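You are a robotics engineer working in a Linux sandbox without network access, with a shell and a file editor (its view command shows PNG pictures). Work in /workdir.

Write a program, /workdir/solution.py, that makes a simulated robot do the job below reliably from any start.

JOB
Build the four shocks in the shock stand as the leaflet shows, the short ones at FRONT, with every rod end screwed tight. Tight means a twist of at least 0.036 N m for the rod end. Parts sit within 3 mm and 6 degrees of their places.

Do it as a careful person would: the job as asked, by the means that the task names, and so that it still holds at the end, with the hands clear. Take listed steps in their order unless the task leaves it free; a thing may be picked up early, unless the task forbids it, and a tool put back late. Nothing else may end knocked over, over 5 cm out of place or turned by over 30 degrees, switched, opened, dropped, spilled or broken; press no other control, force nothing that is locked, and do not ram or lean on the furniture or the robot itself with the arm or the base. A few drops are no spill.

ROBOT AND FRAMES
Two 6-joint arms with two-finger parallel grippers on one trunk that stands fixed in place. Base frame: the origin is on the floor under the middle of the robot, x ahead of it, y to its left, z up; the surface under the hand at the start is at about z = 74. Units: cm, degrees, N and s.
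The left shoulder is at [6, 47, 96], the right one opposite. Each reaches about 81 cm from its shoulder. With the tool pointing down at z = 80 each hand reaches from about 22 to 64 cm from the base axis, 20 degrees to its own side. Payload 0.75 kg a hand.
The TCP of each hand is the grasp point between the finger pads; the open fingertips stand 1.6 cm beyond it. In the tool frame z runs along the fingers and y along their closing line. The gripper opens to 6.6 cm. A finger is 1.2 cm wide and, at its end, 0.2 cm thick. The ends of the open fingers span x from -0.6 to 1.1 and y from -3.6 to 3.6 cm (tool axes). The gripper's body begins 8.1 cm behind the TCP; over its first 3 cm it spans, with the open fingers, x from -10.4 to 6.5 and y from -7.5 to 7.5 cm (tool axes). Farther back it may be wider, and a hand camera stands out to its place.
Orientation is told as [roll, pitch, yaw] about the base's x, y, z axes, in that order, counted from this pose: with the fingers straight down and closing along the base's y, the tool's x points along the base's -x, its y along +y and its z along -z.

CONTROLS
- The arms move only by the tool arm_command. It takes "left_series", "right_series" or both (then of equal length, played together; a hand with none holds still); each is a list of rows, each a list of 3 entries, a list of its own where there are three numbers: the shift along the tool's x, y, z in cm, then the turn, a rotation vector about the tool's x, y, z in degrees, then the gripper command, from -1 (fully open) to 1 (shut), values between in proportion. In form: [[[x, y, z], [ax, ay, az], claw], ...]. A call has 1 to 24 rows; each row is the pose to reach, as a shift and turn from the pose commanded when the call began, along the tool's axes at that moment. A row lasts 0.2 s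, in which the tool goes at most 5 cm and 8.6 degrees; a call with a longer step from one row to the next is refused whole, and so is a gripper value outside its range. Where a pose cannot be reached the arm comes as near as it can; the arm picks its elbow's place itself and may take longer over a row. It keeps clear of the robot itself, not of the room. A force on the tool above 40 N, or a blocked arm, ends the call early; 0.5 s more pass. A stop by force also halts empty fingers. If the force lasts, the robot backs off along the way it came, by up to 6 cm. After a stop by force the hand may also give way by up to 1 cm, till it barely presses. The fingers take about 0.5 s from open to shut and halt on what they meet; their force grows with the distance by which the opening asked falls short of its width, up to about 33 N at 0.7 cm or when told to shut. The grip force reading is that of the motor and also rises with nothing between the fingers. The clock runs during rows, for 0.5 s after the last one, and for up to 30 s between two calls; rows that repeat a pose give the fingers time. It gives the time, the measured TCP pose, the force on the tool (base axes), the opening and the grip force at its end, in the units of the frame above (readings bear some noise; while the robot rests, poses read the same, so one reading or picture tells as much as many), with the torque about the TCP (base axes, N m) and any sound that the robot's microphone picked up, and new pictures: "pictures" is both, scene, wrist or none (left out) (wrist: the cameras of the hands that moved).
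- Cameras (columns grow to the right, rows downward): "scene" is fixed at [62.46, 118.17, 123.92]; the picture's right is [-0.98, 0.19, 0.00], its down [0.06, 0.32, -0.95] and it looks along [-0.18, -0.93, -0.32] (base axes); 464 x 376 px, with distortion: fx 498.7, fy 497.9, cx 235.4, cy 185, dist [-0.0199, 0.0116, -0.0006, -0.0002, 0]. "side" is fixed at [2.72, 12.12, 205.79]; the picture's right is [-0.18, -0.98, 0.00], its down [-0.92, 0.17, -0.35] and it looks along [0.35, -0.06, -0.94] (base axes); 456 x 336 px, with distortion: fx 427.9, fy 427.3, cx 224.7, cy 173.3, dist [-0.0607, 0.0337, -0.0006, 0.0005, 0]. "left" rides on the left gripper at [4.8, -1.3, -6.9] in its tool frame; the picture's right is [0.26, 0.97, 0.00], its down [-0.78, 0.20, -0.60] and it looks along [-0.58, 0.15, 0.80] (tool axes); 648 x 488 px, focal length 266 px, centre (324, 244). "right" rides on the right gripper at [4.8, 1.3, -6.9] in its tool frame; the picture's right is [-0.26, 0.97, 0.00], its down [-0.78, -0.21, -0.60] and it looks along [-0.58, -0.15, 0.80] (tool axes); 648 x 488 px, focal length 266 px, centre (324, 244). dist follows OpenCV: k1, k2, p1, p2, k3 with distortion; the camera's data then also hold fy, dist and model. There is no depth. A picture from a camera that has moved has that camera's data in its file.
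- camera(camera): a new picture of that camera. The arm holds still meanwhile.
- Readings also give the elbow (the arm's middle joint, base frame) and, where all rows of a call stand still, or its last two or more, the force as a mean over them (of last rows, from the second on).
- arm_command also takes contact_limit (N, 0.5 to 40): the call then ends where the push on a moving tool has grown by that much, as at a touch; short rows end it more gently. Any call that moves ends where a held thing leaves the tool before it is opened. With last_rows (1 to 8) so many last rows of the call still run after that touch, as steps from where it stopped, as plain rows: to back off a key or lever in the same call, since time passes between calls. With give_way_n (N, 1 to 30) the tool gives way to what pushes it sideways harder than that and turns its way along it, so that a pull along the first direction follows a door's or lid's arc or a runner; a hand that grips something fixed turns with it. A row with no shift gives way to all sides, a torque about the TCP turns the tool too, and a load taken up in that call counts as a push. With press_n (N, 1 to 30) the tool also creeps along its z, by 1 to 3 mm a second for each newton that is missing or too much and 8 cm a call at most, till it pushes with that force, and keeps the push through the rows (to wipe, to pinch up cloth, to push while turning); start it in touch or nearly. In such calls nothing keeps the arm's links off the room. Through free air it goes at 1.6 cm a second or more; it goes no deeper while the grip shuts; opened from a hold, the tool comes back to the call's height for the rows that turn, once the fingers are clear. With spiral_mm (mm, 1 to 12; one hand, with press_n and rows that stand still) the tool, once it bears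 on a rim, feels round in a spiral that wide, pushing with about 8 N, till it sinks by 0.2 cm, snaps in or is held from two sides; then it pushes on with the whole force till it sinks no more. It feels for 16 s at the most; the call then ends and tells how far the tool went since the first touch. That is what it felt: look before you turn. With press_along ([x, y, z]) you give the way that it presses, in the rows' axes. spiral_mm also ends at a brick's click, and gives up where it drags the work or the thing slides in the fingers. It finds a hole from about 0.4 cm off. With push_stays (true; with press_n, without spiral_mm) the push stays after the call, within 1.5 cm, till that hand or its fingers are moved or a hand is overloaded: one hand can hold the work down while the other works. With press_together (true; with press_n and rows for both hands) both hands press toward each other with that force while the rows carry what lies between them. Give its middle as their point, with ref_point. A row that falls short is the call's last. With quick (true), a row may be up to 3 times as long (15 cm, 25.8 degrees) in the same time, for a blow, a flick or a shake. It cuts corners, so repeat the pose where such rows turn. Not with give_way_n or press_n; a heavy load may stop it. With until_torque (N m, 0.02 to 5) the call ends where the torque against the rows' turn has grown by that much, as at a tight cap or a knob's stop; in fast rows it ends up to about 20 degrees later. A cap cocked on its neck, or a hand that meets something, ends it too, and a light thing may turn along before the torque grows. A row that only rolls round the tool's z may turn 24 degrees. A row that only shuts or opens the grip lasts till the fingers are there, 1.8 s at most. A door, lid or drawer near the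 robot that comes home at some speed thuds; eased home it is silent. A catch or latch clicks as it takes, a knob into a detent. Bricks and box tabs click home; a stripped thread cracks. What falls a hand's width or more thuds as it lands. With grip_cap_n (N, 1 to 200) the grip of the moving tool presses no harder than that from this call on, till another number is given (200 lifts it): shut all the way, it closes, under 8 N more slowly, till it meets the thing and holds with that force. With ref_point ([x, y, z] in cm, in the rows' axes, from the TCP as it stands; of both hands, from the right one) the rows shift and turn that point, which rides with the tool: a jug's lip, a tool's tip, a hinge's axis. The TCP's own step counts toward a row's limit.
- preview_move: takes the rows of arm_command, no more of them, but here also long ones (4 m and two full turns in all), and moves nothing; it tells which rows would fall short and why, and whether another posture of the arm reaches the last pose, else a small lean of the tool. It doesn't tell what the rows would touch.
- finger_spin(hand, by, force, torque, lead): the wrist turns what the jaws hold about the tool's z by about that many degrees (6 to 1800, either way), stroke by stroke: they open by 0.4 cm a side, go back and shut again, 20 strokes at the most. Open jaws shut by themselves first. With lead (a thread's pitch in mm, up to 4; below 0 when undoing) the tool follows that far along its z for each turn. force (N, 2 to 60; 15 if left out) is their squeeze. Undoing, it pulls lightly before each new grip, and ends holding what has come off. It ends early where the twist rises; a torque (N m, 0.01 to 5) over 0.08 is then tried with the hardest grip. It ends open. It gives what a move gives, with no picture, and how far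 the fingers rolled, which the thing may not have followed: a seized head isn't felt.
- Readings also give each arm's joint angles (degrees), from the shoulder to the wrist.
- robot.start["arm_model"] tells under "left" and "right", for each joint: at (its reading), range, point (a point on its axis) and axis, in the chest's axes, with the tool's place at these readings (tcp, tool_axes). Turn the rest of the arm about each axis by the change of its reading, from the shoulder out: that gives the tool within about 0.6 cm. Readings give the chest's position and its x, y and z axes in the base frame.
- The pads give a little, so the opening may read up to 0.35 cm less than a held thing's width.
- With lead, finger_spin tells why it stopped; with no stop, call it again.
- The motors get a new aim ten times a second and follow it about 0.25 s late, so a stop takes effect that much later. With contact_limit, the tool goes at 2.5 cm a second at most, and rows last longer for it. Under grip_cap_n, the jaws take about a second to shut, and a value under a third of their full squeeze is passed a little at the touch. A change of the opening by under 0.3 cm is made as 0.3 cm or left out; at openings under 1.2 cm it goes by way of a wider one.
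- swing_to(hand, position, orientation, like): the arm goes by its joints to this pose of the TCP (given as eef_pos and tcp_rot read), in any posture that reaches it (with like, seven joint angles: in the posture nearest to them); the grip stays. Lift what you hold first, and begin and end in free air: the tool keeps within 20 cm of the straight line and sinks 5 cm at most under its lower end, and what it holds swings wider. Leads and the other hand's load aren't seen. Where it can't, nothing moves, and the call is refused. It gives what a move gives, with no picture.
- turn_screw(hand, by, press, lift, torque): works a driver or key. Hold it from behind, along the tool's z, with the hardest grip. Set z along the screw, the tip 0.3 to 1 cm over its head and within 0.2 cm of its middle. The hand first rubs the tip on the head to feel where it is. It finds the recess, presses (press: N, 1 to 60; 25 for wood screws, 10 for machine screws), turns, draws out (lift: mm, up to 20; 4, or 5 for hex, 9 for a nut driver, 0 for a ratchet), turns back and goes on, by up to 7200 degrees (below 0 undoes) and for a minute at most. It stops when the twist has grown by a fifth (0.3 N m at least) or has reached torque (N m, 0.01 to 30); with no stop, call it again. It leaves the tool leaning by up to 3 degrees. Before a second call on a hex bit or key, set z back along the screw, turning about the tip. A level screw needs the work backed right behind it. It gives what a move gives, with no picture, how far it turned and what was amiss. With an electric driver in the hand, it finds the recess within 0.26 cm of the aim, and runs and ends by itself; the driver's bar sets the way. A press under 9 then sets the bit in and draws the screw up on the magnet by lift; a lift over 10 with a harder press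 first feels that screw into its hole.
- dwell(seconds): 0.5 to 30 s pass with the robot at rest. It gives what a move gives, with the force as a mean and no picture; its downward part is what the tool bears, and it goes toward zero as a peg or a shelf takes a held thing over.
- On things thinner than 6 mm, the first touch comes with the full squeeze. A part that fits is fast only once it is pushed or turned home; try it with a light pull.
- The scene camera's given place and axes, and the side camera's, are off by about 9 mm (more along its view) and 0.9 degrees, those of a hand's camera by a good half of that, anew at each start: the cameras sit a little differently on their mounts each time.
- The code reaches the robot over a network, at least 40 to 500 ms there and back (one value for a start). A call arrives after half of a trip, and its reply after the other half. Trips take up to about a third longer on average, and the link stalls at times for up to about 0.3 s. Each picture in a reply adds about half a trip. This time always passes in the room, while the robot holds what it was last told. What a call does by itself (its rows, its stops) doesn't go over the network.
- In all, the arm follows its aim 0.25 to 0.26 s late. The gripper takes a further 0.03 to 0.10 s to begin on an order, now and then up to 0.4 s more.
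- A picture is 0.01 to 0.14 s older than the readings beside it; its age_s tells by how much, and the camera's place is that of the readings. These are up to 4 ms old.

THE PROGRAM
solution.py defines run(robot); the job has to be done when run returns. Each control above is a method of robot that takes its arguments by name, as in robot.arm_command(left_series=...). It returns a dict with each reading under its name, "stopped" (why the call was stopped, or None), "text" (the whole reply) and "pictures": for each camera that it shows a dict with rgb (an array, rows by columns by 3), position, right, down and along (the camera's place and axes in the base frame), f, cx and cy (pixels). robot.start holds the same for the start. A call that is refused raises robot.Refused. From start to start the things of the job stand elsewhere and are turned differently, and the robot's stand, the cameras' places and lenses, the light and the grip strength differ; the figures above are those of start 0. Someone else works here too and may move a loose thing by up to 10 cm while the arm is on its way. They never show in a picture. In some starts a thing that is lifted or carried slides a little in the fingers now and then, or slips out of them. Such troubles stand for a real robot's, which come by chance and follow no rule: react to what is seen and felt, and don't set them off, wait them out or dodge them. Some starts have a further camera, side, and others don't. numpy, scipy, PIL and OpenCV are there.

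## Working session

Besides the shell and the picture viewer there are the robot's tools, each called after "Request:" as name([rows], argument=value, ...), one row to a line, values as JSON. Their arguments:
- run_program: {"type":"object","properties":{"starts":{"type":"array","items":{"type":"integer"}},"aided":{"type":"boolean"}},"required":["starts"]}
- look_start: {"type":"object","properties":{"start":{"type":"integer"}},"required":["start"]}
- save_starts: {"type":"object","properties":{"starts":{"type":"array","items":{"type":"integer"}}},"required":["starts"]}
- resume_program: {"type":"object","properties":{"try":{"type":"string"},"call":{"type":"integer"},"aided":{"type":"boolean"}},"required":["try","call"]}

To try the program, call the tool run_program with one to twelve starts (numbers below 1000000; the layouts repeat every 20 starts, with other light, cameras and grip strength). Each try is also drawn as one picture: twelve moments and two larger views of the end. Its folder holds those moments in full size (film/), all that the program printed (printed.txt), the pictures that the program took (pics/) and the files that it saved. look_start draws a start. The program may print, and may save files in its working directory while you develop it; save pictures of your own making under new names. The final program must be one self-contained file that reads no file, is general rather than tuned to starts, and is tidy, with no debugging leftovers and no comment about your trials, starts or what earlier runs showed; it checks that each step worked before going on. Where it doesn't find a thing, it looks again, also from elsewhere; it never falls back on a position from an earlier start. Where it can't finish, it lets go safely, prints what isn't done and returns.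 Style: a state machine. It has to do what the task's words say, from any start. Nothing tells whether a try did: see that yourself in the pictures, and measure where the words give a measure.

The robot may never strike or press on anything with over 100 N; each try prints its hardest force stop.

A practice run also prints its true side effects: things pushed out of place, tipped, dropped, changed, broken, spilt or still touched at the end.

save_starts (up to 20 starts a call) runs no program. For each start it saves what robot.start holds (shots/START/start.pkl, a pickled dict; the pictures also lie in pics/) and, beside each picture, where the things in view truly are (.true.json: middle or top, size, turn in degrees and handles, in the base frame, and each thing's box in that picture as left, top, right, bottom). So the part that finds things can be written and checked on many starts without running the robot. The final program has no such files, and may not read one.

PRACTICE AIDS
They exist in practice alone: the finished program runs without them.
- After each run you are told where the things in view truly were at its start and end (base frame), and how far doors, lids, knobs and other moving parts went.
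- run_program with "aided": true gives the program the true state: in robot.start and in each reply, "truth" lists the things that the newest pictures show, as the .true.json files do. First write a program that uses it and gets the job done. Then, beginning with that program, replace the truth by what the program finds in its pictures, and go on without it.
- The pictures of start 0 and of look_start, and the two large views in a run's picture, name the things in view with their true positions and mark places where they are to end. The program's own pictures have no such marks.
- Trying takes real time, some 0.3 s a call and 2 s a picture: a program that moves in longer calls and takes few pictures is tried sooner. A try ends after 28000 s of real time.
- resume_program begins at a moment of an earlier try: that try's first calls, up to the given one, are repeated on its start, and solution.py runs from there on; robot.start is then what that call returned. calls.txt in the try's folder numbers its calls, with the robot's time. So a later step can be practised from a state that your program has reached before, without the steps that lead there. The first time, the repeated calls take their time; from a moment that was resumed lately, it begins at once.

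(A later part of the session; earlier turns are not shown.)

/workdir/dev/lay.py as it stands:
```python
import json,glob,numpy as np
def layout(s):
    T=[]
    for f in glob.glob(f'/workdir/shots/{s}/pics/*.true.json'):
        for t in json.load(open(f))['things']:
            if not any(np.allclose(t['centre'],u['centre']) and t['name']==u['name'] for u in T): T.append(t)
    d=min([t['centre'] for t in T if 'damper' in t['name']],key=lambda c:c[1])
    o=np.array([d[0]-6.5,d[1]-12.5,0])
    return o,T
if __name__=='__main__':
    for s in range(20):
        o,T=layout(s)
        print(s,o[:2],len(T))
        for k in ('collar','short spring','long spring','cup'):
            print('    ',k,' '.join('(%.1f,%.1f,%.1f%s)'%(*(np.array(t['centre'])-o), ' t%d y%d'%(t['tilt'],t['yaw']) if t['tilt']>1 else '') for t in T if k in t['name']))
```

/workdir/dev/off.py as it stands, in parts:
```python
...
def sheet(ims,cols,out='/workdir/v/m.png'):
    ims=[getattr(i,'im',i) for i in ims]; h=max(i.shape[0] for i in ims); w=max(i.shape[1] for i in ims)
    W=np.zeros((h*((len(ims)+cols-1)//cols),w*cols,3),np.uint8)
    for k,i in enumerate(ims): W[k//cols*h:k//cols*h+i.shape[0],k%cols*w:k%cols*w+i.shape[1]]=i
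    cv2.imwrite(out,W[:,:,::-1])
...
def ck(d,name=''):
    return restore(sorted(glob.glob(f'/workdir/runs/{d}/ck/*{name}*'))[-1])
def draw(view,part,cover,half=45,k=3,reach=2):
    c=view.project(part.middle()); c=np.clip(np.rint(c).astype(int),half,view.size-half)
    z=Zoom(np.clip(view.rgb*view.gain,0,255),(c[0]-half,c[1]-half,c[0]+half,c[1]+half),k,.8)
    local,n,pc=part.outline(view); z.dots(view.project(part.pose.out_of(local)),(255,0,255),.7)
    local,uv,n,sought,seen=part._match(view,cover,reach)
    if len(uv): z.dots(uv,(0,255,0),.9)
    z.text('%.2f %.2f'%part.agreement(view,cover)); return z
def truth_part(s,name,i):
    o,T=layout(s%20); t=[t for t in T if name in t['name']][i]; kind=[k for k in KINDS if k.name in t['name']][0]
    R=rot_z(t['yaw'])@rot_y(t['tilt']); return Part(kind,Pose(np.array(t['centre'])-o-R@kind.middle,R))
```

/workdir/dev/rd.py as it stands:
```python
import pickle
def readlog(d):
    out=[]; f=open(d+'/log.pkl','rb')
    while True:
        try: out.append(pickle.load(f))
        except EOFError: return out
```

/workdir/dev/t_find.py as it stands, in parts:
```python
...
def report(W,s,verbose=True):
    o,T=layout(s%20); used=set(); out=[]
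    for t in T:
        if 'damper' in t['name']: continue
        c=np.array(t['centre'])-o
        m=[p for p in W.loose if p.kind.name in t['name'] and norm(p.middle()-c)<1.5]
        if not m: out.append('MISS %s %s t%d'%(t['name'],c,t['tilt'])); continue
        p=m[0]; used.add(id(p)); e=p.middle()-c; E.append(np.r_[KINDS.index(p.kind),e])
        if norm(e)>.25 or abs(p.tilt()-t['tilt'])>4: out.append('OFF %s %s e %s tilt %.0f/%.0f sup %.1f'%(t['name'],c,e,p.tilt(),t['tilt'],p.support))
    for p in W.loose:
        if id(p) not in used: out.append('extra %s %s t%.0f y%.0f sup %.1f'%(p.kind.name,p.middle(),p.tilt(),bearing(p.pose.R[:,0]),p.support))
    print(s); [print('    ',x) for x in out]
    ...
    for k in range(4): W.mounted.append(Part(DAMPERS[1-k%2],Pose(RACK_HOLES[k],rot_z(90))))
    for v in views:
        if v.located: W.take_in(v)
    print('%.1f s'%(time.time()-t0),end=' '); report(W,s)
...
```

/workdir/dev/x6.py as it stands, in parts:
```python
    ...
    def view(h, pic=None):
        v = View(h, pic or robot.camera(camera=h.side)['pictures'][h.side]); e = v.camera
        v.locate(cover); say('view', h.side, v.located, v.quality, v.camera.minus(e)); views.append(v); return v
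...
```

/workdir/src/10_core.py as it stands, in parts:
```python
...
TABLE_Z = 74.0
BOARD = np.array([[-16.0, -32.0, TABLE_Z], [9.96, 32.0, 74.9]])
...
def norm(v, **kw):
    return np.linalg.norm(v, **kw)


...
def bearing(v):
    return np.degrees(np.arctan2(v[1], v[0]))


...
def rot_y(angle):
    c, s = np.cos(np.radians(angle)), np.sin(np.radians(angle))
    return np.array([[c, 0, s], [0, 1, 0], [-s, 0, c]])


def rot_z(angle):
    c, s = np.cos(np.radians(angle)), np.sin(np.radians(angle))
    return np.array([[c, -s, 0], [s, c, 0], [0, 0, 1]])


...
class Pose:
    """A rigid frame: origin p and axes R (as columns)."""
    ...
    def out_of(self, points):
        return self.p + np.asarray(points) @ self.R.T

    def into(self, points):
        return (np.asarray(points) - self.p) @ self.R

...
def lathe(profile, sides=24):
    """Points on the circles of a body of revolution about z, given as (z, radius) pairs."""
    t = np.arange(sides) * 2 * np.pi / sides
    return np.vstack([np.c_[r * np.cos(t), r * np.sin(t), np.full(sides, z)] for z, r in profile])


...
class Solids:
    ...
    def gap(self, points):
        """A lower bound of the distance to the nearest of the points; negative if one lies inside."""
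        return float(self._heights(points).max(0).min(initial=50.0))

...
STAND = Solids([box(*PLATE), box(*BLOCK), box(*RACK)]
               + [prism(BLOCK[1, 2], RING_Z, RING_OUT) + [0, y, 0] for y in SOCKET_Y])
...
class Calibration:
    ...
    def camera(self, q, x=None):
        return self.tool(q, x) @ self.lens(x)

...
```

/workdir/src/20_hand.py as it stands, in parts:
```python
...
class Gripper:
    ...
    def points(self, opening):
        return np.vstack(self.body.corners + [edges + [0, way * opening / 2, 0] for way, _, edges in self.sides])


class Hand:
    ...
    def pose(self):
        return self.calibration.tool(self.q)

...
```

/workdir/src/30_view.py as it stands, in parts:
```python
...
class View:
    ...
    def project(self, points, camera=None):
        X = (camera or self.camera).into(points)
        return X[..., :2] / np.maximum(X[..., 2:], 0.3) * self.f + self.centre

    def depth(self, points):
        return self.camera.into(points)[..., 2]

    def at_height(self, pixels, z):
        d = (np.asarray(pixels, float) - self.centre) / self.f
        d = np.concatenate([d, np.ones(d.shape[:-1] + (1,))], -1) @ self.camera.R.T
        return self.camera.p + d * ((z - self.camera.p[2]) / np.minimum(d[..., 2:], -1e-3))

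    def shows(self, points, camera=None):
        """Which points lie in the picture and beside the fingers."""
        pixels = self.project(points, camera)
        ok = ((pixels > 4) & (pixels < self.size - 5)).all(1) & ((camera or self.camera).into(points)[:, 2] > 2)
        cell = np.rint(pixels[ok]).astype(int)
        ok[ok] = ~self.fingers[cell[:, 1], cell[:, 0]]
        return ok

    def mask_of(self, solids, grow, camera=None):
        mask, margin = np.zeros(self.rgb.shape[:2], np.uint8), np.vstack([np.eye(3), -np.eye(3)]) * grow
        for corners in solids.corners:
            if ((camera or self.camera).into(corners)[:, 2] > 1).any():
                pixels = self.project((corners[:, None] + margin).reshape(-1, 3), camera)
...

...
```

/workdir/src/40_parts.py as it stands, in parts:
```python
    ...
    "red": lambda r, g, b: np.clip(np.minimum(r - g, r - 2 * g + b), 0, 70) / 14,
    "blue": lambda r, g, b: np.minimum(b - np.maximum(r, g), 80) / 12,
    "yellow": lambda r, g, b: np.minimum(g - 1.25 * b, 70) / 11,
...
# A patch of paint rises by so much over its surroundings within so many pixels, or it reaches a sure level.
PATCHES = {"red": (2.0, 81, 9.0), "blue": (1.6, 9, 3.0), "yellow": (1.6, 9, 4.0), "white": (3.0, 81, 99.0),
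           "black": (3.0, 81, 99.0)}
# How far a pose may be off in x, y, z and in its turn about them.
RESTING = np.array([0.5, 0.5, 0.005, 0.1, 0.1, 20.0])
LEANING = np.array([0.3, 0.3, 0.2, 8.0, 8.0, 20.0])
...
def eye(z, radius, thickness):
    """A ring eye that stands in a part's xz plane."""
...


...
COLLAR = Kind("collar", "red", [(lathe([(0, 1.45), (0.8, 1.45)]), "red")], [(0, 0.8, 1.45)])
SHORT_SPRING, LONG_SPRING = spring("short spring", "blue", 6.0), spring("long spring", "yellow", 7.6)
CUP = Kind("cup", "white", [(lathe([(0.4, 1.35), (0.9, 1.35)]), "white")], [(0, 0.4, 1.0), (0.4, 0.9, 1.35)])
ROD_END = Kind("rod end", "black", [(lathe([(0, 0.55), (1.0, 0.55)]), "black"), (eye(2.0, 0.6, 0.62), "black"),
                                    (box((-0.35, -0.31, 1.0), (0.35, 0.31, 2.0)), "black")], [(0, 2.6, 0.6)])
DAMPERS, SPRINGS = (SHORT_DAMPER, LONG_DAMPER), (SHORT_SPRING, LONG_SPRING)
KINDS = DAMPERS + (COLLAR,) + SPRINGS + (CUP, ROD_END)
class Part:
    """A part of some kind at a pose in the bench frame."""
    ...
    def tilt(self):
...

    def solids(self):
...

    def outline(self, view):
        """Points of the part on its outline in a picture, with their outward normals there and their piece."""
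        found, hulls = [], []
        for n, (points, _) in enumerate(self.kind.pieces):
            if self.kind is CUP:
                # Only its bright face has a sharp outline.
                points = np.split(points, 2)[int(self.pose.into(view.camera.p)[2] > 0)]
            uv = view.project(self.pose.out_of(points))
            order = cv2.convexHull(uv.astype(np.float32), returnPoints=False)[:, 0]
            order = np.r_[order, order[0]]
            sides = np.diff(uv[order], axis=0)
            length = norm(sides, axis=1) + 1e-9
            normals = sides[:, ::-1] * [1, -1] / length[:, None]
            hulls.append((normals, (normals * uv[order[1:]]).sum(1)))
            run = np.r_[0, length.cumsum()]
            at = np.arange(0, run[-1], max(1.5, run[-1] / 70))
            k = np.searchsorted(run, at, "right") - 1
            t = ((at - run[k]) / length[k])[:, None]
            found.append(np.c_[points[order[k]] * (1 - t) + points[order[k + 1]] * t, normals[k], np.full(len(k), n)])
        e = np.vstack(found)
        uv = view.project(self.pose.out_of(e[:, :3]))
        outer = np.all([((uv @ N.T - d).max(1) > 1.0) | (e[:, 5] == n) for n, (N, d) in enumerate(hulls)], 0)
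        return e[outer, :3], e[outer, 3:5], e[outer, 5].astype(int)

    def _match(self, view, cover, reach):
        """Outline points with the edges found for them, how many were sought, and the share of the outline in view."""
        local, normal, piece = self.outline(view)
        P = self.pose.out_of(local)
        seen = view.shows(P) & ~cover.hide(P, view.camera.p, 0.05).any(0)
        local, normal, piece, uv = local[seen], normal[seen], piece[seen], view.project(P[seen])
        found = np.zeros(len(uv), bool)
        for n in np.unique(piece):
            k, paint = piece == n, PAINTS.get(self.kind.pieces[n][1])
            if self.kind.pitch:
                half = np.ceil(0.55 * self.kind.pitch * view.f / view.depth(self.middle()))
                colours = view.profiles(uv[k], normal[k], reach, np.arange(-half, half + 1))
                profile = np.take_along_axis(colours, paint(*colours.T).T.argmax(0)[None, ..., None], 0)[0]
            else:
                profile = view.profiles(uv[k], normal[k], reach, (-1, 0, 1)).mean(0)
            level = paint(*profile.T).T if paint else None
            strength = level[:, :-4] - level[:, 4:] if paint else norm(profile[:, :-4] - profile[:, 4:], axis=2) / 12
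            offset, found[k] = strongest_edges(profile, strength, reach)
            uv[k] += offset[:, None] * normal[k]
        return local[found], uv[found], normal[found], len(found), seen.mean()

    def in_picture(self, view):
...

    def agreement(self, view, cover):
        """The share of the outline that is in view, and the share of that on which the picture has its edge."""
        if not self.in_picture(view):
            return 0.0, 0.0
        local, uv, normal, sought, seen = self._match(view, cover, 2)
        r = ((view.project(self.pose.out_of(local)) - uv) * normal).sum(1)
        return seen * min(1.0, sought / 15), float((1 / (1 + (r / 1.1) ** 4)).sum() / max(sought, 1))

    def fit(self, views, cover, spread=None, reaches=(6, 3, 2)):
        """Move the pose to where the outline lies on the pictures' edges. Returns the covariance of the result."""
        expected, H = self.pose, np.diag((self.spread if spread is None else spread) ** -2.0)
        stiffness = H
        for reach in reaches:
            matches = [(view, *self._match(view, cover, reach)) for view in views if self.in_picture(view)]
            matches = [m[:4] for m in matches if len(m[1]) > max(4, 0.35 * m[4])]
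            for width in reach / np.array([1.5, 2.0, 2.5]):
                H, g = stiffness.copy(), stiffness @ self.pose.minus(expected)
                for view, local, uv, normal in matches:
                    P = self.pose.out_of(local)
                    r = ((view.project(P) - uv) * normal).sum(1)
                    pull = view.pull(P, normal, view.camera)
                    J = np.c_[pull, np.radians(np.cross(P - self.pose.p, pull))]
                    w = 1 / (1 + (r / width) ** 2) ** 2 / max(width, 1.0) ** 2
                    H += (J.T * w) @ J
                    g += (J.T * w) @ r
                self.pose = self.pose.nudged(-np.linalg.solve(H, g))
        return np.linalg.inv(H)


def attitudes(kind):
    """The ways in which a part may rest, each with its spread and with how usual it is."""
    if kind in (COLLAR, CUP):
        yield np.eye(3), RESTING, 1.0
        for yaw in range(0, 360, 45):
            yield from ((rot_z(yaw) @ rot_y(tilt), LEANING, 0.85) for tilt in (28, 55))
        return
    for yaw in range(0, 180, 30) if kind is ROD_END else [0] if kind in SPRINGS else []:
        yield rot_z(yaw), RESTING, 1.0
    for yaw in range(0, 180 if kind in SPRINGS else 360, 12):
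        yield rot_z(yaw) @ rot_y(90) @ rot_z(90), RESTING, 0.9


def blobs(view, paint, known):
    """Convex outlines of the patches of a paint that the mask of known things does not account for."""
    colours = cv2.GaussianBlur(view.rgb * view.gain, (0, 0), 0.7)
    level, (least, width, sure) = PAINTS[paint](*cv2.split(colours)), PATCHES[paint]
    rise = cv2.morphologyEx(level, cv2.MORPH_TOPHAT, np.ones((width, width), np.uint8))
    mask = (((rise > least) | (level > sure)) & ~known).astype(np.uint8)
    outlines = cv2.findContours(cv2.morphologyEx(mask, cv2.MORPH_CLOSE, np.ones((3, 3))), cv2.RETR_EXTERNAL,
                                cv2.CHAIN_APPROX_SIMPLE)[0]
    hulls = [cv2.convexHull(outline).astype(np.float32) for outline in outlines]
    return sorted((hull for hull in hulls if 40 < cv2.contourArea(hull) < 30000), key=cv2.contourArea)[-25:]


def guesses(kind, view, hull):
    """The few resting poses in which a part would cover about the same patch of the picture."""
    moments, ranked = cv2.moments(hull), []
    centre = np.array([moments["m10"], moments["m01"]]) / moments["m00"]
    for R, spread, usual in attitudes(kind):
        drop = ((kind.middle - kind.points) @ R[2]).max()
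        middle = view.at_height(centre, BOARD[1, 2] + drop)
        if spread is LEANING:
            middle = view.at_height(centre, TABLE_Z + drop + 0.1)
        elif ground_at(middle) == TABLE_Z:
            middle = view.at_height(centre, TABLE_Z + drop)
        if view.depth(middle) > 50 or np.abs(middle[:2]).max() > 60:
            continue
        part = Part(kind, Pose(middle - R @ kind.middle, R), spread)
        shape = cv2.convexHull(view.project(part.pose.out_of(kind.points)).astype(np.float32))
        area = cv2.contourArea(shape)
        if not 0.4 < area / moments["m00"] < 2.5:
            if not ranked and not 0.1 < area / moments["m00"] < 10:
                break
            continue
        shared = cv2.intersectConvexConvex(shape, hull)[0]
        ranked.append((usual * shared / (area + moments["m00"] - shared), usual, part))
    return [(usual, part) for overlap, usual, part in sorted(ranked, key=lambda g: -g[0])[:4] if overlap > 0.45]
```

```bash
cd /workdir && cat > src/50_world.py <<'E'


# ---------------------------------------------------------------------------------------------------------------------
# What is where
# ---------------------------------------------------------------------------------------------------------------------

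class World:
    """The loose parts and the mounted ones, kept up to date from the pictures."""

    def __init__(self):
        self.loose, self.mounted, self.views = [], [], []

    def cover(self, *but):
        return sum((part.solids() for part in self.loose + self.mounted if part not in but), STAND)

    def views_of(self, part, most=7):
        """The newest picture that has the part in it, and the nearest of the others."""
        middle = part.middle()
        views = [view for view in self.views if view.depth(middle) < 45 and view.shows(middle[None])[0]]
        return views[-1:] + sorted(views[:-1], key=lambda view: norm(view.camera.p - middle))[:most - 1]

    def take_in(self, view):
        """Follow or drop the loose parts that a new picture should show, and add those that are new."""
        self.views.append(view)
        del self.views[24:-16]
        for part in [part for part in self.loose if part.in_picture(view) and view.depth(part.middle()) < 35]:
            cover = self.cover(part)
            seen, share = part.agreement(view, cover)
            if seen > 0.5 and share < 0.6:
                moved = Part(part.kind, part.pose, part.spread)
                moved.fit([view], cover)
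                share = moved.agreement(view, cover)[1]
                if share > 0.6:
                    part.pose = moved.pose
                elif share < 0.4 and seen > 0.6:
                    self.loose.remove(part)
        self.search(view)

    def search(self, view):
        """Try every patch of paint that is not well explained as a part; of rivals the better supported one stays."""
        unsure = [part for part in self.loose if part.agreement(view, self.cover(part)) > (0.3, 0.0)
                  and part.agreement(view, self.cover(part))[1] < 0.8]
        known = view.fingers | view.mask_of(self.cover(*unsure), 0.15)
        for kind in KINDS[2:]:
            for hull in blobs(view, kind.paint, known):
                rivals = [part for part in unsure if part.kind.paint == kind.paint and part in self.loose
                          and overlap(part.silhouette(view), hull) > 0.3]
                cover, found = self.cover(*rivals), []
                for part in guesses(kind, view, hull):
                    part.fit([view], cover)
                    seen, share = part.agreement(view, cover)
                    if seen > 0.45 and share > 0.5 and cover.gap(part.middle()[None]) > 0:
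                        self.weigh(part, cover)
                        if part.agreement(view, cover)[1] > 0.6 and (part.spread is RESTING or part.tilt() > 15):
                            found.append(part)
                if found:
                    best = max(found, key=lambda part: part.support)
                    beaten = [part for part in rivals if self.weigh(part, cover) < best.support]
                    if len(beaten) == len(rivals):
                        self.loose = [part for part in self.loose if part not in beaten] + [best]

    def weigh(self, part, cover):
        """Fit a part to its pictures; its support is about the number of those that bear it out."""
        views = self.views_of(part)
        part.fit(views, cover)
        votes = [seen * max(0.0, share - 0.4) / 0.6 for seen, share in (part.agreement(view, cover) for view in views)]
        part.support = sum(votes) * (1.0 if part.tilt() < 5 else 0.85)
        return part.support
E
python3 - <<'E'
s=open('/workdir/src/40_parts.py').read()
a=s.index('def attitudes'); b=s.index('def blobs')
s=s[:a]+'''def attitudes(kind):
    """The ways in which a part may rest, each with its spread."""
    if kind in (COLLAR, CUP):
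        return [(np.eye(3), RESTING)] + [(rot_z(yaw) @ rot_y(tilt), LEANING) for yaw in range(0, 360, 45) for tilt in (28, 55)]
    standing = range(0, 180, 30) if kind is ROD_END else [0] if kind in SPRINGS else []
    lying = range(0, 180 if kind in SPRINGS else 360, 12)
    return [(rot_z(yaw), RESTING) for yaw in standing] + [(rot_z(yaw) @ rot_y(90) @ rot_z(90), RESTING) for yaw in lying]


def overlap(a, b):
    """The share of two convex outlines' joint area that they have in common."""
    shared = cv2.intersectConvexConvex(a, b)[0]
    return shared / (cv2.contourArea(a) + cv2.contourArea(b) - shared + 1e-6)


'''+s[b:]
a=s.index('def guesses')
s=s[:a]+'''def guesses(kind, view, hull):
    """The few resting poses, upright and other, in which a part would cover about the same patch of the picture."""
    moments, upright, other = cv2.moments(hull), [], []
    centre = np.array([moments["m10"], moments["m01"]]) / moments["m00"]
    ground = view.at_height(centre, BOARD[1, 2] + kind.radius)
    size = kind.radius * (kind.height + kind.radius) * 2 * (view.f / view.depth(ground)) ** 2
    if view.depth(ground) > 45 or np.abs(ground[:2]).max() > 60 or not 0.2 < moments["m00"] / size < 5:
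        return []
    for R, spread in attitudes(kind):
        drop = ((kind.middle - kind.points) @ R[2]).max()
        for level in (TABLE_Z, BOARD[1, 2]):
            middle = view.at_height(centre, level + drop)
            inside = np.minimum(middle - BOARD[0], BOARD[1] - middle)[:2].min()
            if (level == TABLE_Z and abs(inside) < 2.5) if spread is LEANING else (inside < 0.3) == (level == TABLE_Z) or abs(inside) < 0.6:
                part = Part(kind, Pose(middle - R @ kind.middle, R), spread)
                (upright if R[2, 2] > 0.99 else other).append((overlap(part.silhouette(view), hull), part))
    return [part for group in (upright, other) for share, part in sorted(group, key=lambda g: -g[0])[:2] if share > 0.45]
'''
s=s.replace('''    def outline(self, view):''','''    def silhouette(self, view):
        return cv2.convexHull(view.project(self.pose.out_of(self.kind.points)).astype(np.float32))

    def outline(self, view):''')
open('/workdir/src/40_parts.py','w').write(s)
s=open('/workdir/dev/t_find.py').read()
s=s.replace('''    for v in views:
        if v.located: W.take_in(v)''','''    W.views=[v for v in views if v.located]
    for v in W.views: W.search(v)''').replace("if id(p) not in used:","if id(p) not in used and not (p.kind is ROD_END and p.tilt()<1 and abs(p.middle()[0]+11.5)<.1):")
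open('/workdir/dev/t_find.py','w').write(s)
E
python3 dev/t_find.py
```

```text
5.5 s 21
     MISS long spring [-17.8 -37.4  77.8] t0
     extra rod end [15.96 -3.02 74.6 ] t90 y-122 sup 0.0
     extra rod end [-13.33 -26.05  76.2 ] t0 y56 sup 1.4
     extra rod end [41.15 25.56 74.6 ] t90 y85 sup 0.2
     extra rod end [ 5.39 10.24 76.2 ] t0 y-6 sup 0.9
4.8 s 22
     OFF spring cup [-16.7  -1.5  74.9] e [ 0.08 -0.06 -0.16] tilt 32/40 sup 3.4
     extra rod end [-11.35 -25.47  75.5 ] t90 y-178 sup 0.5
     extra rod end [ 5.49 10.26 76.2 ] t0 y-4 sup 0.6
     extra rod end [12.09  3.48 75.3 ] t0 y0 sup 0.0
5.5 s 23
     MISS spring collar [-18.9  38.   74.4] t0
     extra rod end [-12.62 -15.62  76.2 ] t0 y88 sup 4.0
     extra rod end [-15.6  -1.3  74.6] t90 y-46 sup 0.2
     extra rod end [-16.65  -5.31  74.6 ] t90 y178 sup 0.2
     extra rod end [ 5.43 10.2  76.2 ] t0 y7 sup 0.5
5.7 s 24
     MISS short spring [13.  -5.8 75.3] t90
     extra rod end [ 35.29 -14.05  75.3 ] t0 y11 sup 0.5
     extra rod end [ 15.96 -15.53  74.6 ] t90 y-72 sup 0.4
     extra rod end [-12.18  -0.33  76.2 ] t0 y-1 sup 0.0
     extra rod end [ 5.38 10.26 76.2 ] t0 y-4 sup 0.6
5.7 s 26
     MISS spring collar [-17.7  37.9  74.4] t0
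     extra rod end [ -9.82 -24.57  76.2 ] t0 y40 sup 1.7
     extra rod end [-15.22  14.8   74.6 ] t90 y109 sup 0.4
     extra rod end [-16.21  23.52  74.6 ] t90 y-37 sup 0.3
     extra rod end [-15.59   6.92  74.6 ] t90 y-47 sup 0.4
     extra rod end [ 6.28 10.06 75.5 ] t90 y75 sup 0.5
5.3 s 29
     extra rod end [ -3.69 -13.32  75.5 ] t90 y-88 sup 0.3
     extra rod end [-12.92 -23.64  76.2 ] t0 y-12 sup 2.8
     extra rod end [15.69 -1.7  74.6 ] t90 y128 sup 0.0
     extra rod end [ 5.43 10.19 76.2 ] t0 y6 sup 0.6
4.9 s 30
     MISS long spring [ -1.1 -35.9  75.2] t90
     MISS spring collar [-20.1  31.8  74.4] t0
     extra rod end [-12.11 -14.84  76.2 ] t0 y-59 sup 4.5
     extra rod end [-10.84   0.88  75.5 ] t90 y179 sup 0.0
     extra rod end [39.16  9.81 74.6 ] t90 y-112 sup 0.4
     extra rod end [ 7.15 -1.39 75.5 ] t90 y96 sup 0.2
     extra rod end [ 5.37 10.16 76.2 ] t0 y4 sup 0.6
6.6 s 34
     extra rod end [38.54 -6.81 75.3 ] t0 y-2 sup 0.3
     extra cup [ -2.22 -20.08  75.35] t0 y2 sup 0.5
     extra rod end [-10.42 -22.35  76.2 ] t0 y-38 sup 2.8
     extra rod end [ 5.39 10.2  76.2 ] t0 y-3 sup 0.5
6.3 s 35
     OFF long spring [-12.6 -31.4  78.7] e [ 0.11 -0.96 -0.9 ] tilt 0/0 sup 0.5
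     extra rod end [ 4.99  8.54 75.5 ] t90 y128 sup 0.0
     extra rod end [-13.12 -16.93  76.2 ] t0 y46 sup 4.7
     extra rod end [-16.48  17.22  74.6 ] t90 y178 sup 0.7
     extra rod end [-15.54  10.79  74.6 ] t90 y128 sup 0.4
     extra rod end [-0.28 13.03 75.5 ] t90 y141 sup 0.0
     extra rod end [39.85  5.17 74.6 ] t90 y70 sup 0.0
     extra rod end [39.1  -6.47 74.6 ] t90 y79 sup 0.5
     extra rod end [ 5.97 10.07 75.5 ] t90 y-100 sup 0.6
6.7 s 37
     MISS spring cup [-16.4  -2.6  75.1] t56
     extra rod end [-11.63 -11.63  76.2 ] t0 y-29 sup 5.7
     extra rod end [26.64  1.5  74.6 ] t90 y-59 sup 0.3
     extra rod end [ -9.92 -27.95  76.2 ] t0 y40 sup 1.5
     extra rod end [19.42 13.11 74.6 ] t90 y-51 sup 0.4
     extra rod end [22.82 13.31 74.6 ] t90 y-51 sup 0.2
     extra rod end [22.67 10.56 74.6 ] t90 y-53 sup 0.4
     extra rod end [20.62  1.   74.6 ] t90 y109 sup 0.2
     extra rod end [37.79  4.18 75.3 ] t0 y39 sup 0.4
     extra rod end [ 5.42 10.18 76.2 ] t0 y2 sup 0.6
6.2 s 38
     extra rod end [-16.04  -2.51  74.6 ] t90 y-35 sup 0.3
     extra rod end [-11.74 -16.62  76.2 ] t0 y27 sup 2.8
     extra rod end [-15.33 -24.74  75.3 ] t0 y33 sup 0.5
     extra rod end [ 5.41 10.1  76.2 ] t0 y6 sup 0.5
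8.3 s 39
     extra rod end [-9.93 -9.24 76.2 ] t0 y93 sup 5.6
     extra rod end [ -9.94 -16.53  76.2 ] t0 y-39 sup 4.5
     extra rod end [ 31.73 -19.81  75.3 ] t0 y44 sup 0.4
     extra rod end [24.31 11.72 74.6 ] t90 y-56 sup 0.3
     extra rod end [24.14  9.21 74.6 ] t90 y-57 sup 0.3
     extra rod end [25.03 -0.44 74.6 ] t90 y104 sup 0.3
     extra rod end [40.92  5.74 75.3 ] t0 y30 sup 0.4
     extra rod end [ 6.06 10.05 75.5 ] t90 y-100 sup 0.6
collar [-0.02  0.06  0.01] [0.03 0.05 0.03]
short spring [-0.01 -0.02  0.  ] [0.04 0.02 0.02]
long spring [ 0.03 -0.11 -0.03] [0.05 0.19 0.19]
cup [-0.02  0.02  0.04] [0.02 0.02 0.03]
```

```bash
cd /workdir && cat > /tmp/a.py <<'E'
exec(open('/workdir/dev/off.py').read())
ims=[]
def row(s,p,half=45,k=3):
    global ims
    L,R,views=ck('010_start%d'%s); print(s,p.middle(),end=' ')
    W=World(); W.views=[v for v in views if v.located]
    vs=W.views_of(p); p.fit(vs,STAND); print(p.middle(),p.tilt(),bearing(p.pose.R[:,0]))
    ims+=[draw(v,p,STAND,half,k) for v in vs]+[np.zeros((270,270,3),np.uint8)]*(7-len(vs))
p=truth_part(24,'short spring',0); row(24,p)
p=truth_part(30,'long spring',0); row(30,p)
p=truth_part(37,'cup',1); p.spread=LEANING; row(37,p,27,5)
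row(22,Part(ROD_END,Pose([-11.5,-27.5,74.9],rot_z(90))),27,5)
row(29,Part(ROD_END,Pose([-12.92,-23.64,74.9],rot_z(46))),27,5)
sheet(ims,7)
E
python3 /tmp/a.py
```

```text
24 [13.  -5.8 75.3] [13.  -5.8 75.3] 90.0 -45.94908747817135
30 [ -1.1 -35.9  75.2] [ -1.1 -35.9  75.2] 90.0 4.03068878762768
37 [-16.4  -2.6  75.1] [-16.63  -2.68  75.15] 71.78563313714608 -1.4794465942502115
22 [-11.5 -27.5  76.2] [-11.41 -27.2   76.2 ] 0.00022984753647468213 90.78924403839494
29 [-12.92 -23.64  76.2 ] [-12.92 -23.65  76.2 ] 0.008212563874430815 45.93039050237131
```

View /workdir/v/m.png

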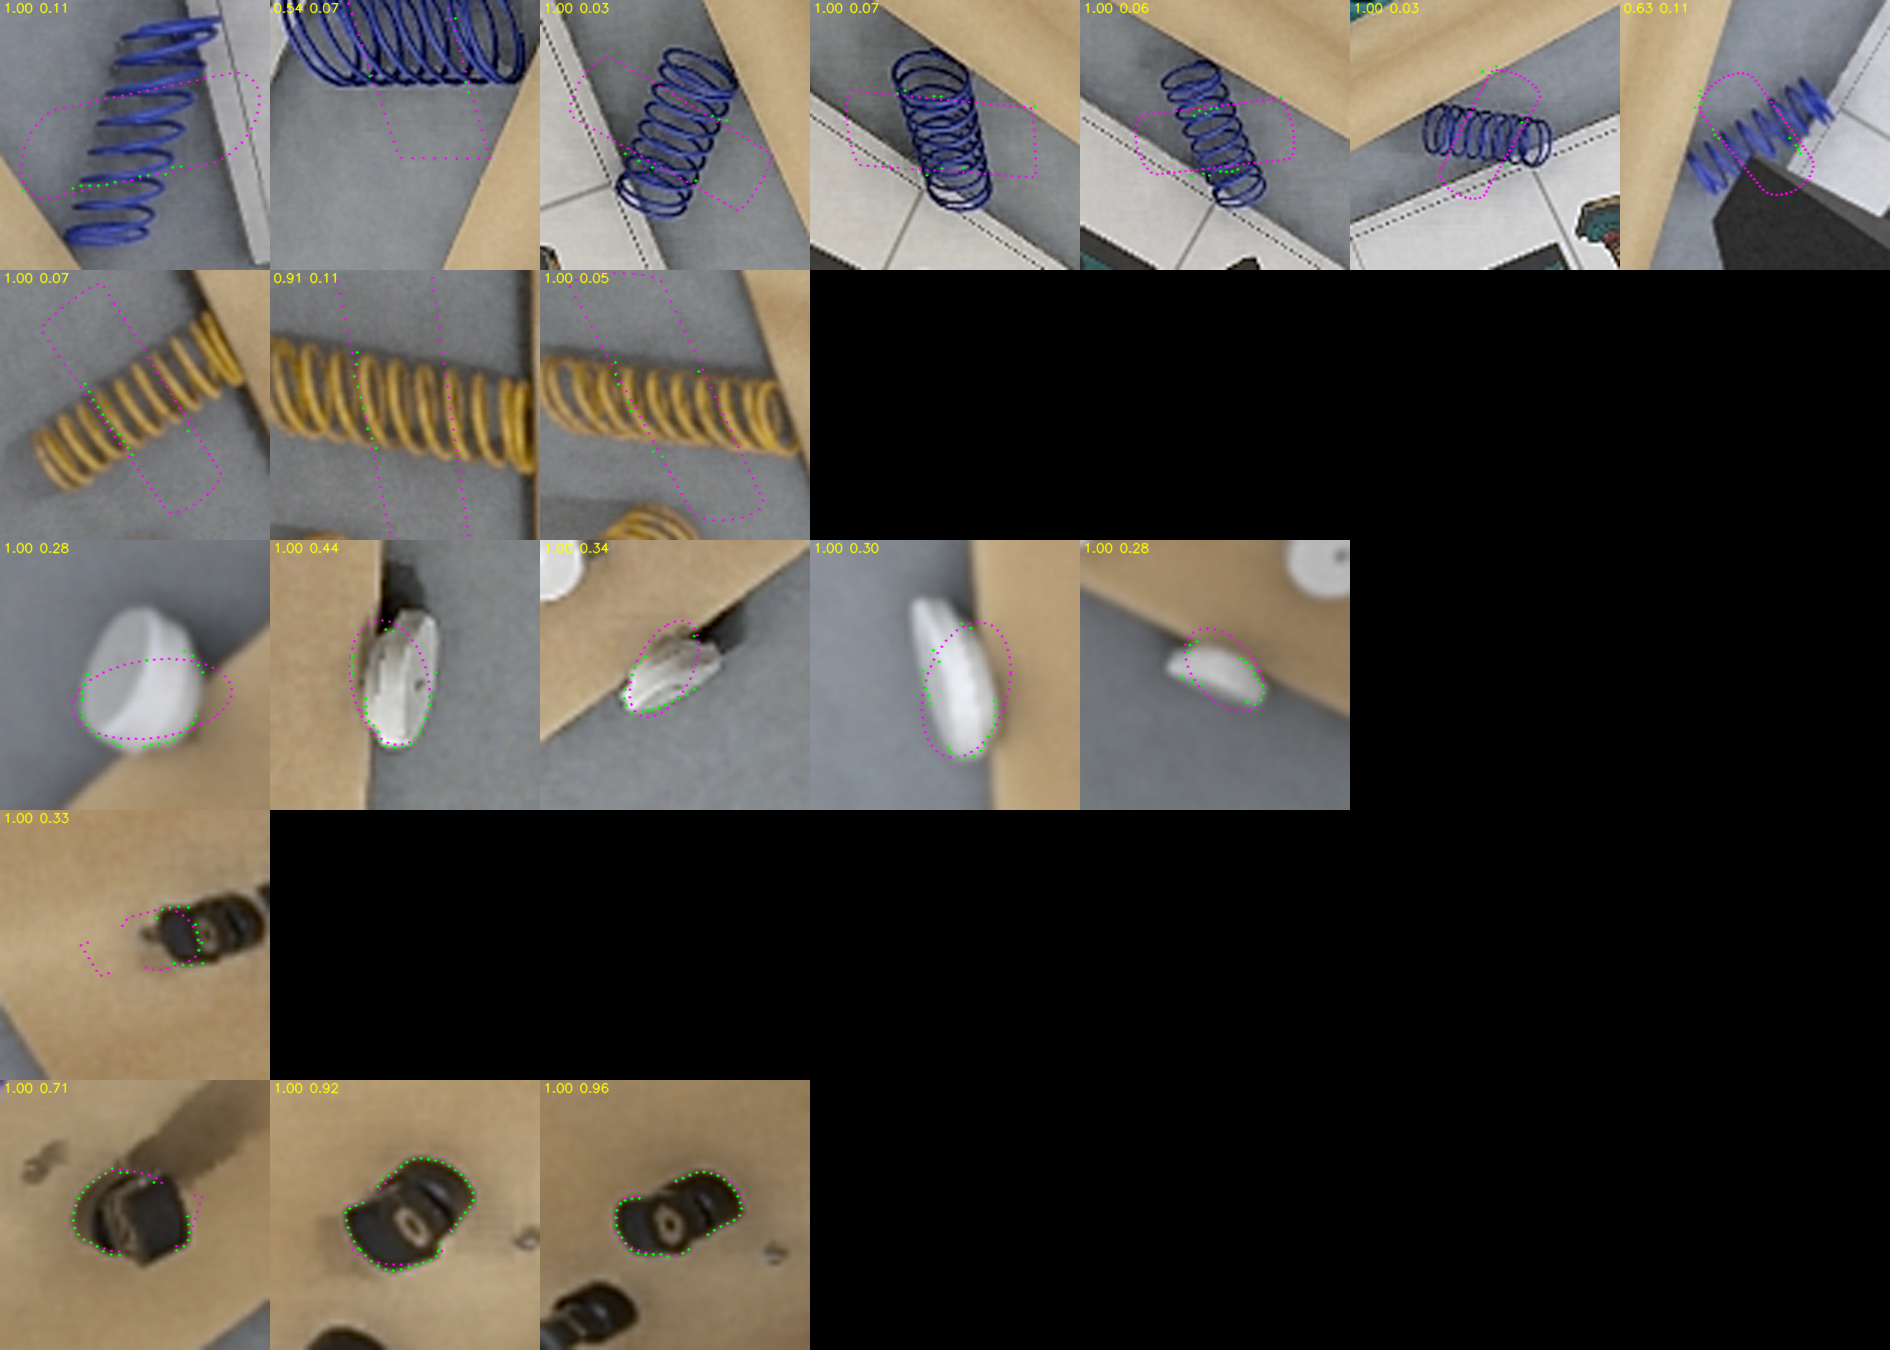

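```bash
cd /workdir && sed -i "s/R=rot_z(t\['yaw'\])@rot_y(t\['tilt'\]); return/R=rot_z(t['yaw']+(90 if t['tilt']>80 else 0))@rot_y(t['tilt']); return/" dev/off.py && cat > /tmp/a.py <<'E'
exec(open('/workdir/dev/off.py').read())
ims=[]
def row(s,p,half=67,k=2):
    global ims
    L,R,views=ck('010_start%d'%s); print(s,p.middle(),end=' ')
    W=World(); W.views=[v for v in views if v.located]
    vs=W.views_of(p); p.fit(vs,STAND); print(p.middle(),p.tilt(),bearing(p.pose.R[:,0]))
    for v in vs:
        z=draw(v,p,STAND,half,k)
        for h in blobs(v,p.kind.paint,v.fingers|v.mask_of(STAND,.15)): z.hull(h[:,0],(255,0,0))
        ims.append(z)
    ims+=[np.zeros((268,268,3),np.uint8)]*(7-len(vs))
p=truth_part(24,'short spring',0); row(24,p)
p=truth_part(30,'long spring',0); row(30,p)
p=truth_part(35,'long spring',1); row(35,p)
p=truth_part(21,'long spring',0); row(21,p)
sheet(ims,7)
E
python3 /tmp/a.py
```

```text
24 [13.  -5.8 75.3] [13.03 -5.85 75.3 ] 90.01117974109347 -136.3255964792062
30 [ -1.1 -35.9  75.2] [ -1.   -35.95  75.2 ] 90.00518816668416 -83.34439773463016
35 [-12.6 -31.4  78.7] [-12.57 -31.61  78.7 ] 0.007206056343128968 -128.46756247293837
21 [-17.8 -37.4  77.8] [-17.8 -37.4  77.8] 0.0 -166.0
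```

View /workdir/v/m.png

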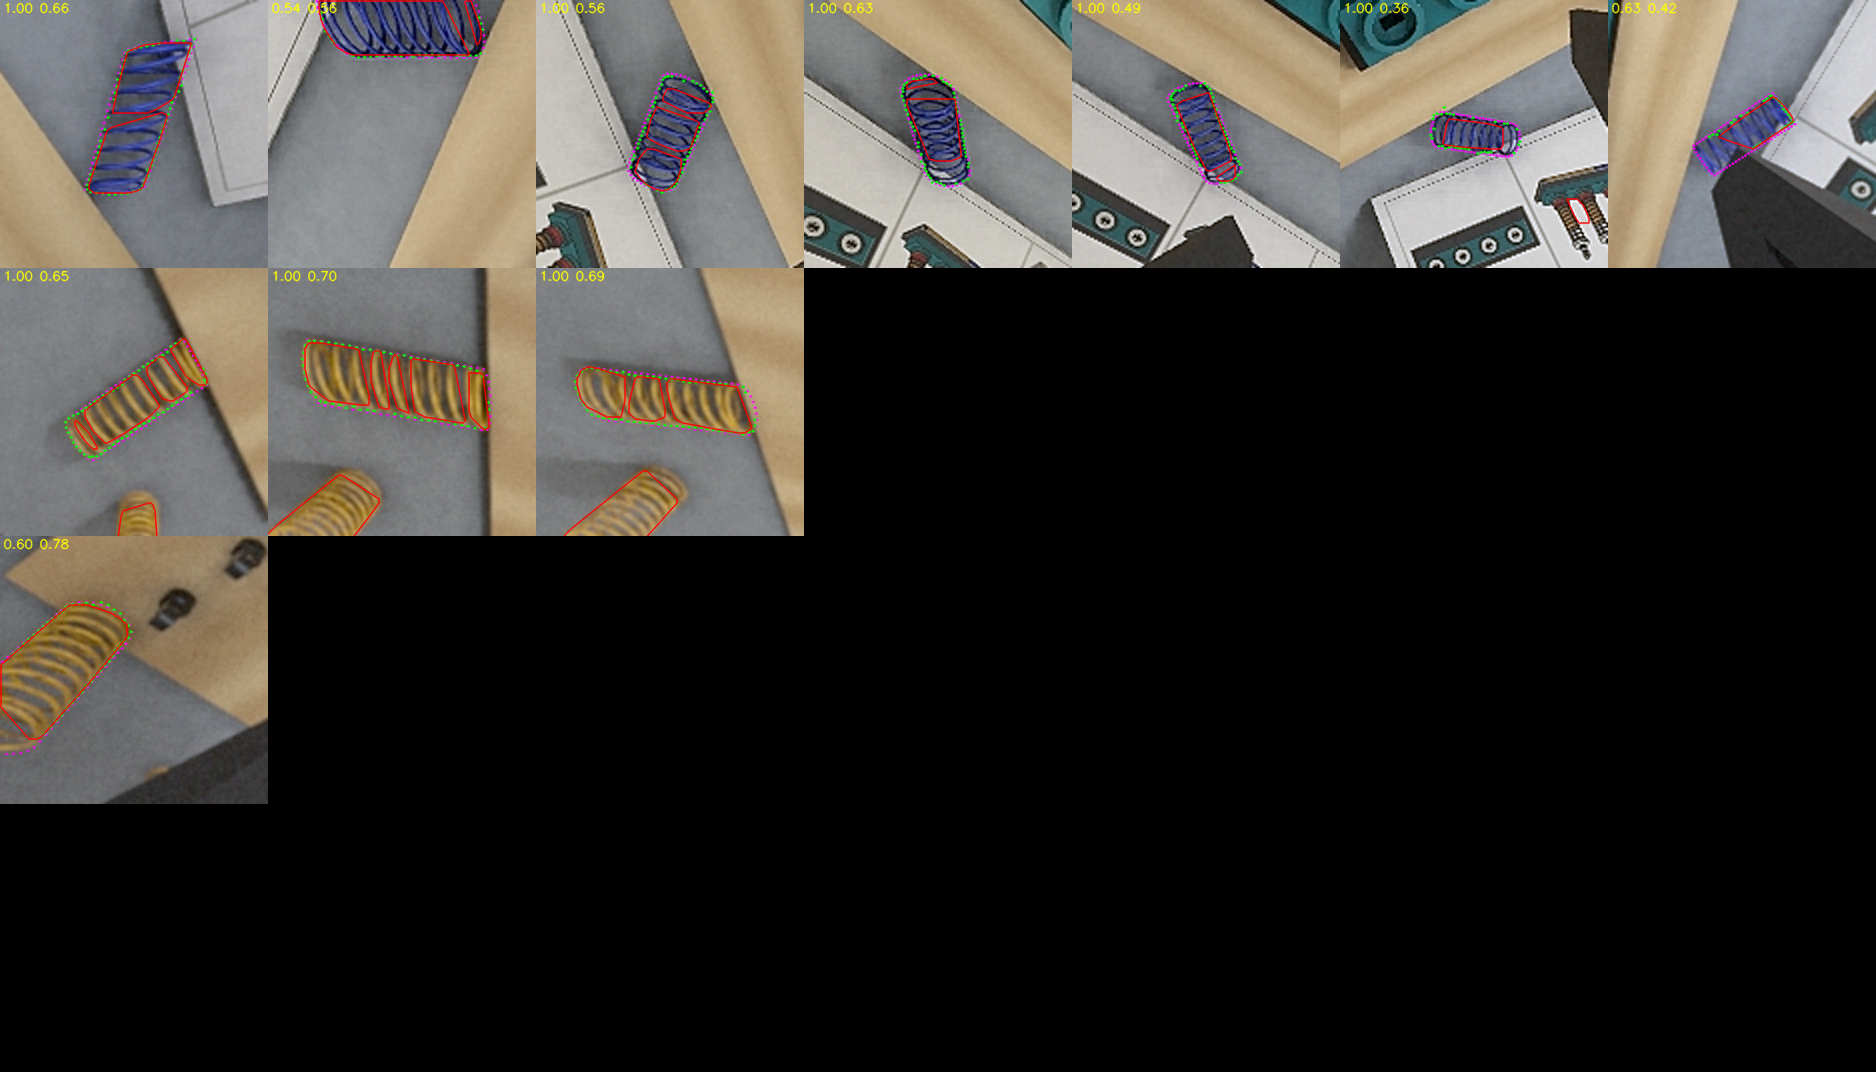

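```bash
cd /workdir && python3 - <<'E'
s=open('src/40_parts.py').read()
s=s.replace('np.minimum(b - np.maximum(r, g), 80) / 12','np.minimum(b - 1.15 * np.maximum(r, g), 60) / 12')
s=s.replace('''"blue": (1.6, 9, 3.0), "yellow": (1.6, 9, 4.0)''','''"blue": (1.8, 9, 1.5), "yellow": (1.8, 9, 4.0)''')
s=s.replace('''            if self.kind is CUP:
                # Only its bright face has a sharp outline.''','''            if self.kind is CUP and self.tilt() < 15:
                # Of a level cup only the bright face has a sharp outline.''')
s=s.replace('''[(lathe([(0.4, 1.35), (0.9, 1.35)]), "white")]''','''[(lathe([(0, 1.0), (0.4, 1.35), (0.9, 1.35)]), "white")]''')
s=s.replace("points = np.split(points, 2)[int(self.pose.into(view.camera.p)[2] > 0)]","points = points[points[:, 2] > 0.8]")
s=s.replace('''    def _match(self, view, cover, reach):
        """Outline points with the edges found for them, how many were sought, and the share of the outline in view."""
        local, normal, piece = self.outline(view)
''','''    def _grain(self, view):
        """By how many pixels the outline may differ from the true one."""
        return max(1.0, (0.11 if self.kind.pitch else 0.06) * view.f / max(view.depth(self.middle()), 5.0))

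    def _match(self, view, cover, reach):
        """Outline points with the edges found for them, how many were sought, and the share of the outline in view."""
        local, normal, piece = self.outline(view)
        reach = np.ceil(reach * self._grain(view))
''')
s=s.replace("(r / 1.1) ** 4","(r / 1.15 / self._grain(view)) ** 4")
s=s.replace('''                    r = ((view.project(P) - uv) * normal).sum(1)
                    pull = view.pull(P, normal, view.camera)
''','''                    r = ((view.project(P) - uv) * normal).sum(1) / self._grain(view)
                    pull = view.pull(P, normal, view.camera) / self._grain(view)
''')
s=s.replace('''    outlines = cv2.findContours(cv2.morphologyEx(mask, cv2.MORPH_CLOSE, np.ones((3, 3))), cv2.RETR_EXTERNAL,
                                cv2.CHAIN_APPROX_SIMPLE)[0]
''','''    if width < 20:
        mask = cv2.morphologyEx(mask, cv2.MORPH_CLOSE, np.ones((width, width)))
    outlines = cv2.findContours(mask, cv2.RETR_EXTERNAL, cv2.CHAIN_APPROX_SIMPLE)[0]
''')
s=s.replace('''"black": (3.0, 81, 99.0)''','''"black": (4.0, 81, -3.0)''')
open('src/40_parts.py','w').write(s)
E
python3 dev/t_find.py
```

```text
5.0 s 21
     MISS long spring [-17.8 -37.4  77.8] t0
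     extra rod end [15.96 -3.02 74.6 ] t90 y-121 sup 0.0
     extra rod end [-13.33 -26.05  76.2 ] t0 y56 sup 1.4
     extra rod end [41.07 25.53 74.6 ] t90 y85 sup 0.3
4.4 s 22
     extra rod end [-11.33 -25.55  76.2 ] t0 y-10 sup 0.9
     extra short spring [  4.3  -35.78  75.28] t90 y-142 sup 0.2
3.9 s 23
     MISS spring collar [-18.9  38.   74.4] t0
     extra rod end [-12.62 -15.62  76.2 ] t0 y87 sup 4.0
7.6 s 24
     extra rod end [10.93 -8.3  75.3 ] t0 y26 sup 0.2
     extra rod end [28.99  4.78 74.6 ] t90 y106 sup 0.4
     extra rod end [28.91  7.03 75.3 ] t0 y24 sup 0.3
     extra rod end [28.98  2.45 74.6 ] t90 y100 sup 0.4
     extra rod end [ 35.28 -14.06  75.3 ] t0 y11 sup 0.5
     extra rod end [ 15.96 -15.53  74.6 ] t90 y-72 sup 0.4
     extra rod end [-12.19  -0.37  76.2 ] t0 y-1 sup 0.0
     extra rod end [ 5.38 10.25 76.2 ] t0 y-5 sup 0.6
4.6 s 26
     MISS spring collar [-17.7  37.9  74.4] t0
     extra rod end [ -9.82 -24.57  76.2 ] t0 y41 sup 1.7
4.6 s 29
     extra rod end [ -3.69 -13.32  75.5 ] t90 y-88 sup 0.3
     extra rod end [-12.92 -23.64  76.2 ] t0 y-12 sup 2.8
     extra rod end [15.69 -1.7  74.6 ] t90 y128 sup 0.0
     extra rod end [26.72  1.66 75.3 ] t0 y26 sup 0.4
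4.8 s 30
     MISS spring collar [-20.1  31.8  74.4] t0
     extra rod end [-12.11 -14.84  76.2 ] t0 y-61 sup 4.6
     extra rod end [23.41  5.87 74.6 ] t90 y164 sup 0.2
     extra rod end [-10.76   1.02  76.2 ] t0 y1 sup 0.0
     extra rod end [39.16  9.81 74.6 ] t90 y-112 sup 0.4
     extra rod end [28.79 -0.35 74.6 ] t90 y59 sup 0.3
     extra rod end [29.73  1.85 75.3 ] t0 y31 sup 0.4
     extra rod end [ 5.37 10.15 76.2 ] t0 y2 sup 0.6
     extra rod end [ 7.17 -1.4  75.5 ] t90 y96 sup 0.2
6.3 s 34
     extra rod end [38.83 -6.86 74.6 ] t90 y-80 sup 0.3
     extra cup [ -2.22 -20.08  75.35] t0 y2 sup 0.5
     extra rod end [-10.42 -22.35  76.2 ] t0 y-41 sup 2.8
6.0 s 35
     OFF long spring [-12.6 -31.4  78.7] e [ 0.12 -0.98 -0.9 ] tilt 0/0 sup 0.6
     extra rod end [ 10.89 -10.05  74.6 ] t90 y3 sup 0.9
     extra rod end [ 4.97  8.52 75.5 ] t90 y128 sup 0.0
     extra rod end [-13.12 -16.93  76.2 ] t0 y45 sup 4.8
     extra rod end [-0.41 12.87 75.5 ] t90 y140 sup 0.0
     extra rod end [39.84  5.17 74.6 ] t90 y71 sup 0.0
     extra rod end [39.11 -6.48 74.6 ] t90 y79 sup 0.5
     extra rod end [ 5.98 10.07 75.5 ] t90 y-99 sup 0.6
4.9 s 37
     MISS long spring [  1.9 -35.6  77.8] t0
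     extra rod end [-11.62 -11.62  76.2 ] t0 y-34 sup 5.7
     extra rod end [ -9.92 -27.95  76.2 ] t0 y40 sup 1.5
     extra rod end [ 6.75  9.97 75.5 ] t90 y81 sup 0.3
     extra rod end [37.79  4.18 75.3 ] t0 y39 sup 0.4
4.9 s 38
     extra rod end [-11.75 -16.63  76.2 ] t0 y25 sup 2.9
     extra rod end [24.46 -3.09 75.3 ] t0 y17 sup 0.4
     extra rod end [28.87 -9.9  74.6 ] t90 y-174 sup 0.3
     extra rod end [27.86 -6.5  74.6 ] t90 y50 sup 0.2
6.4 s 39
     extra rod end [-9.93 -9.24 76.2 ] t0 y94 sup 5.6
     extra rod end [ -9.94 -16.53  76.2 ] t0 y-38 sup 4.6
     extra rod end [ 31.73 -19.81  75.3 ] t0 y44 sup 0.4
     extra rod end [40.93  5.74 75.3 ] t0 y30 sup 0.4
     extra rod end [ 6.26 10.   75.5 ] t90 y80 sup 0.6
collar [-0.02  0.06  0.01] [0.03 0.04 0.03]
short spring [-0.01 -0.02  0.  ] [0.03 0.03 0.02]
long spring [ 0.03 -0.1  -0.02] [0.06 0.19 0.19]
cup [-0.03  0.02  0.05] [0.01 0.02 0.01]
```

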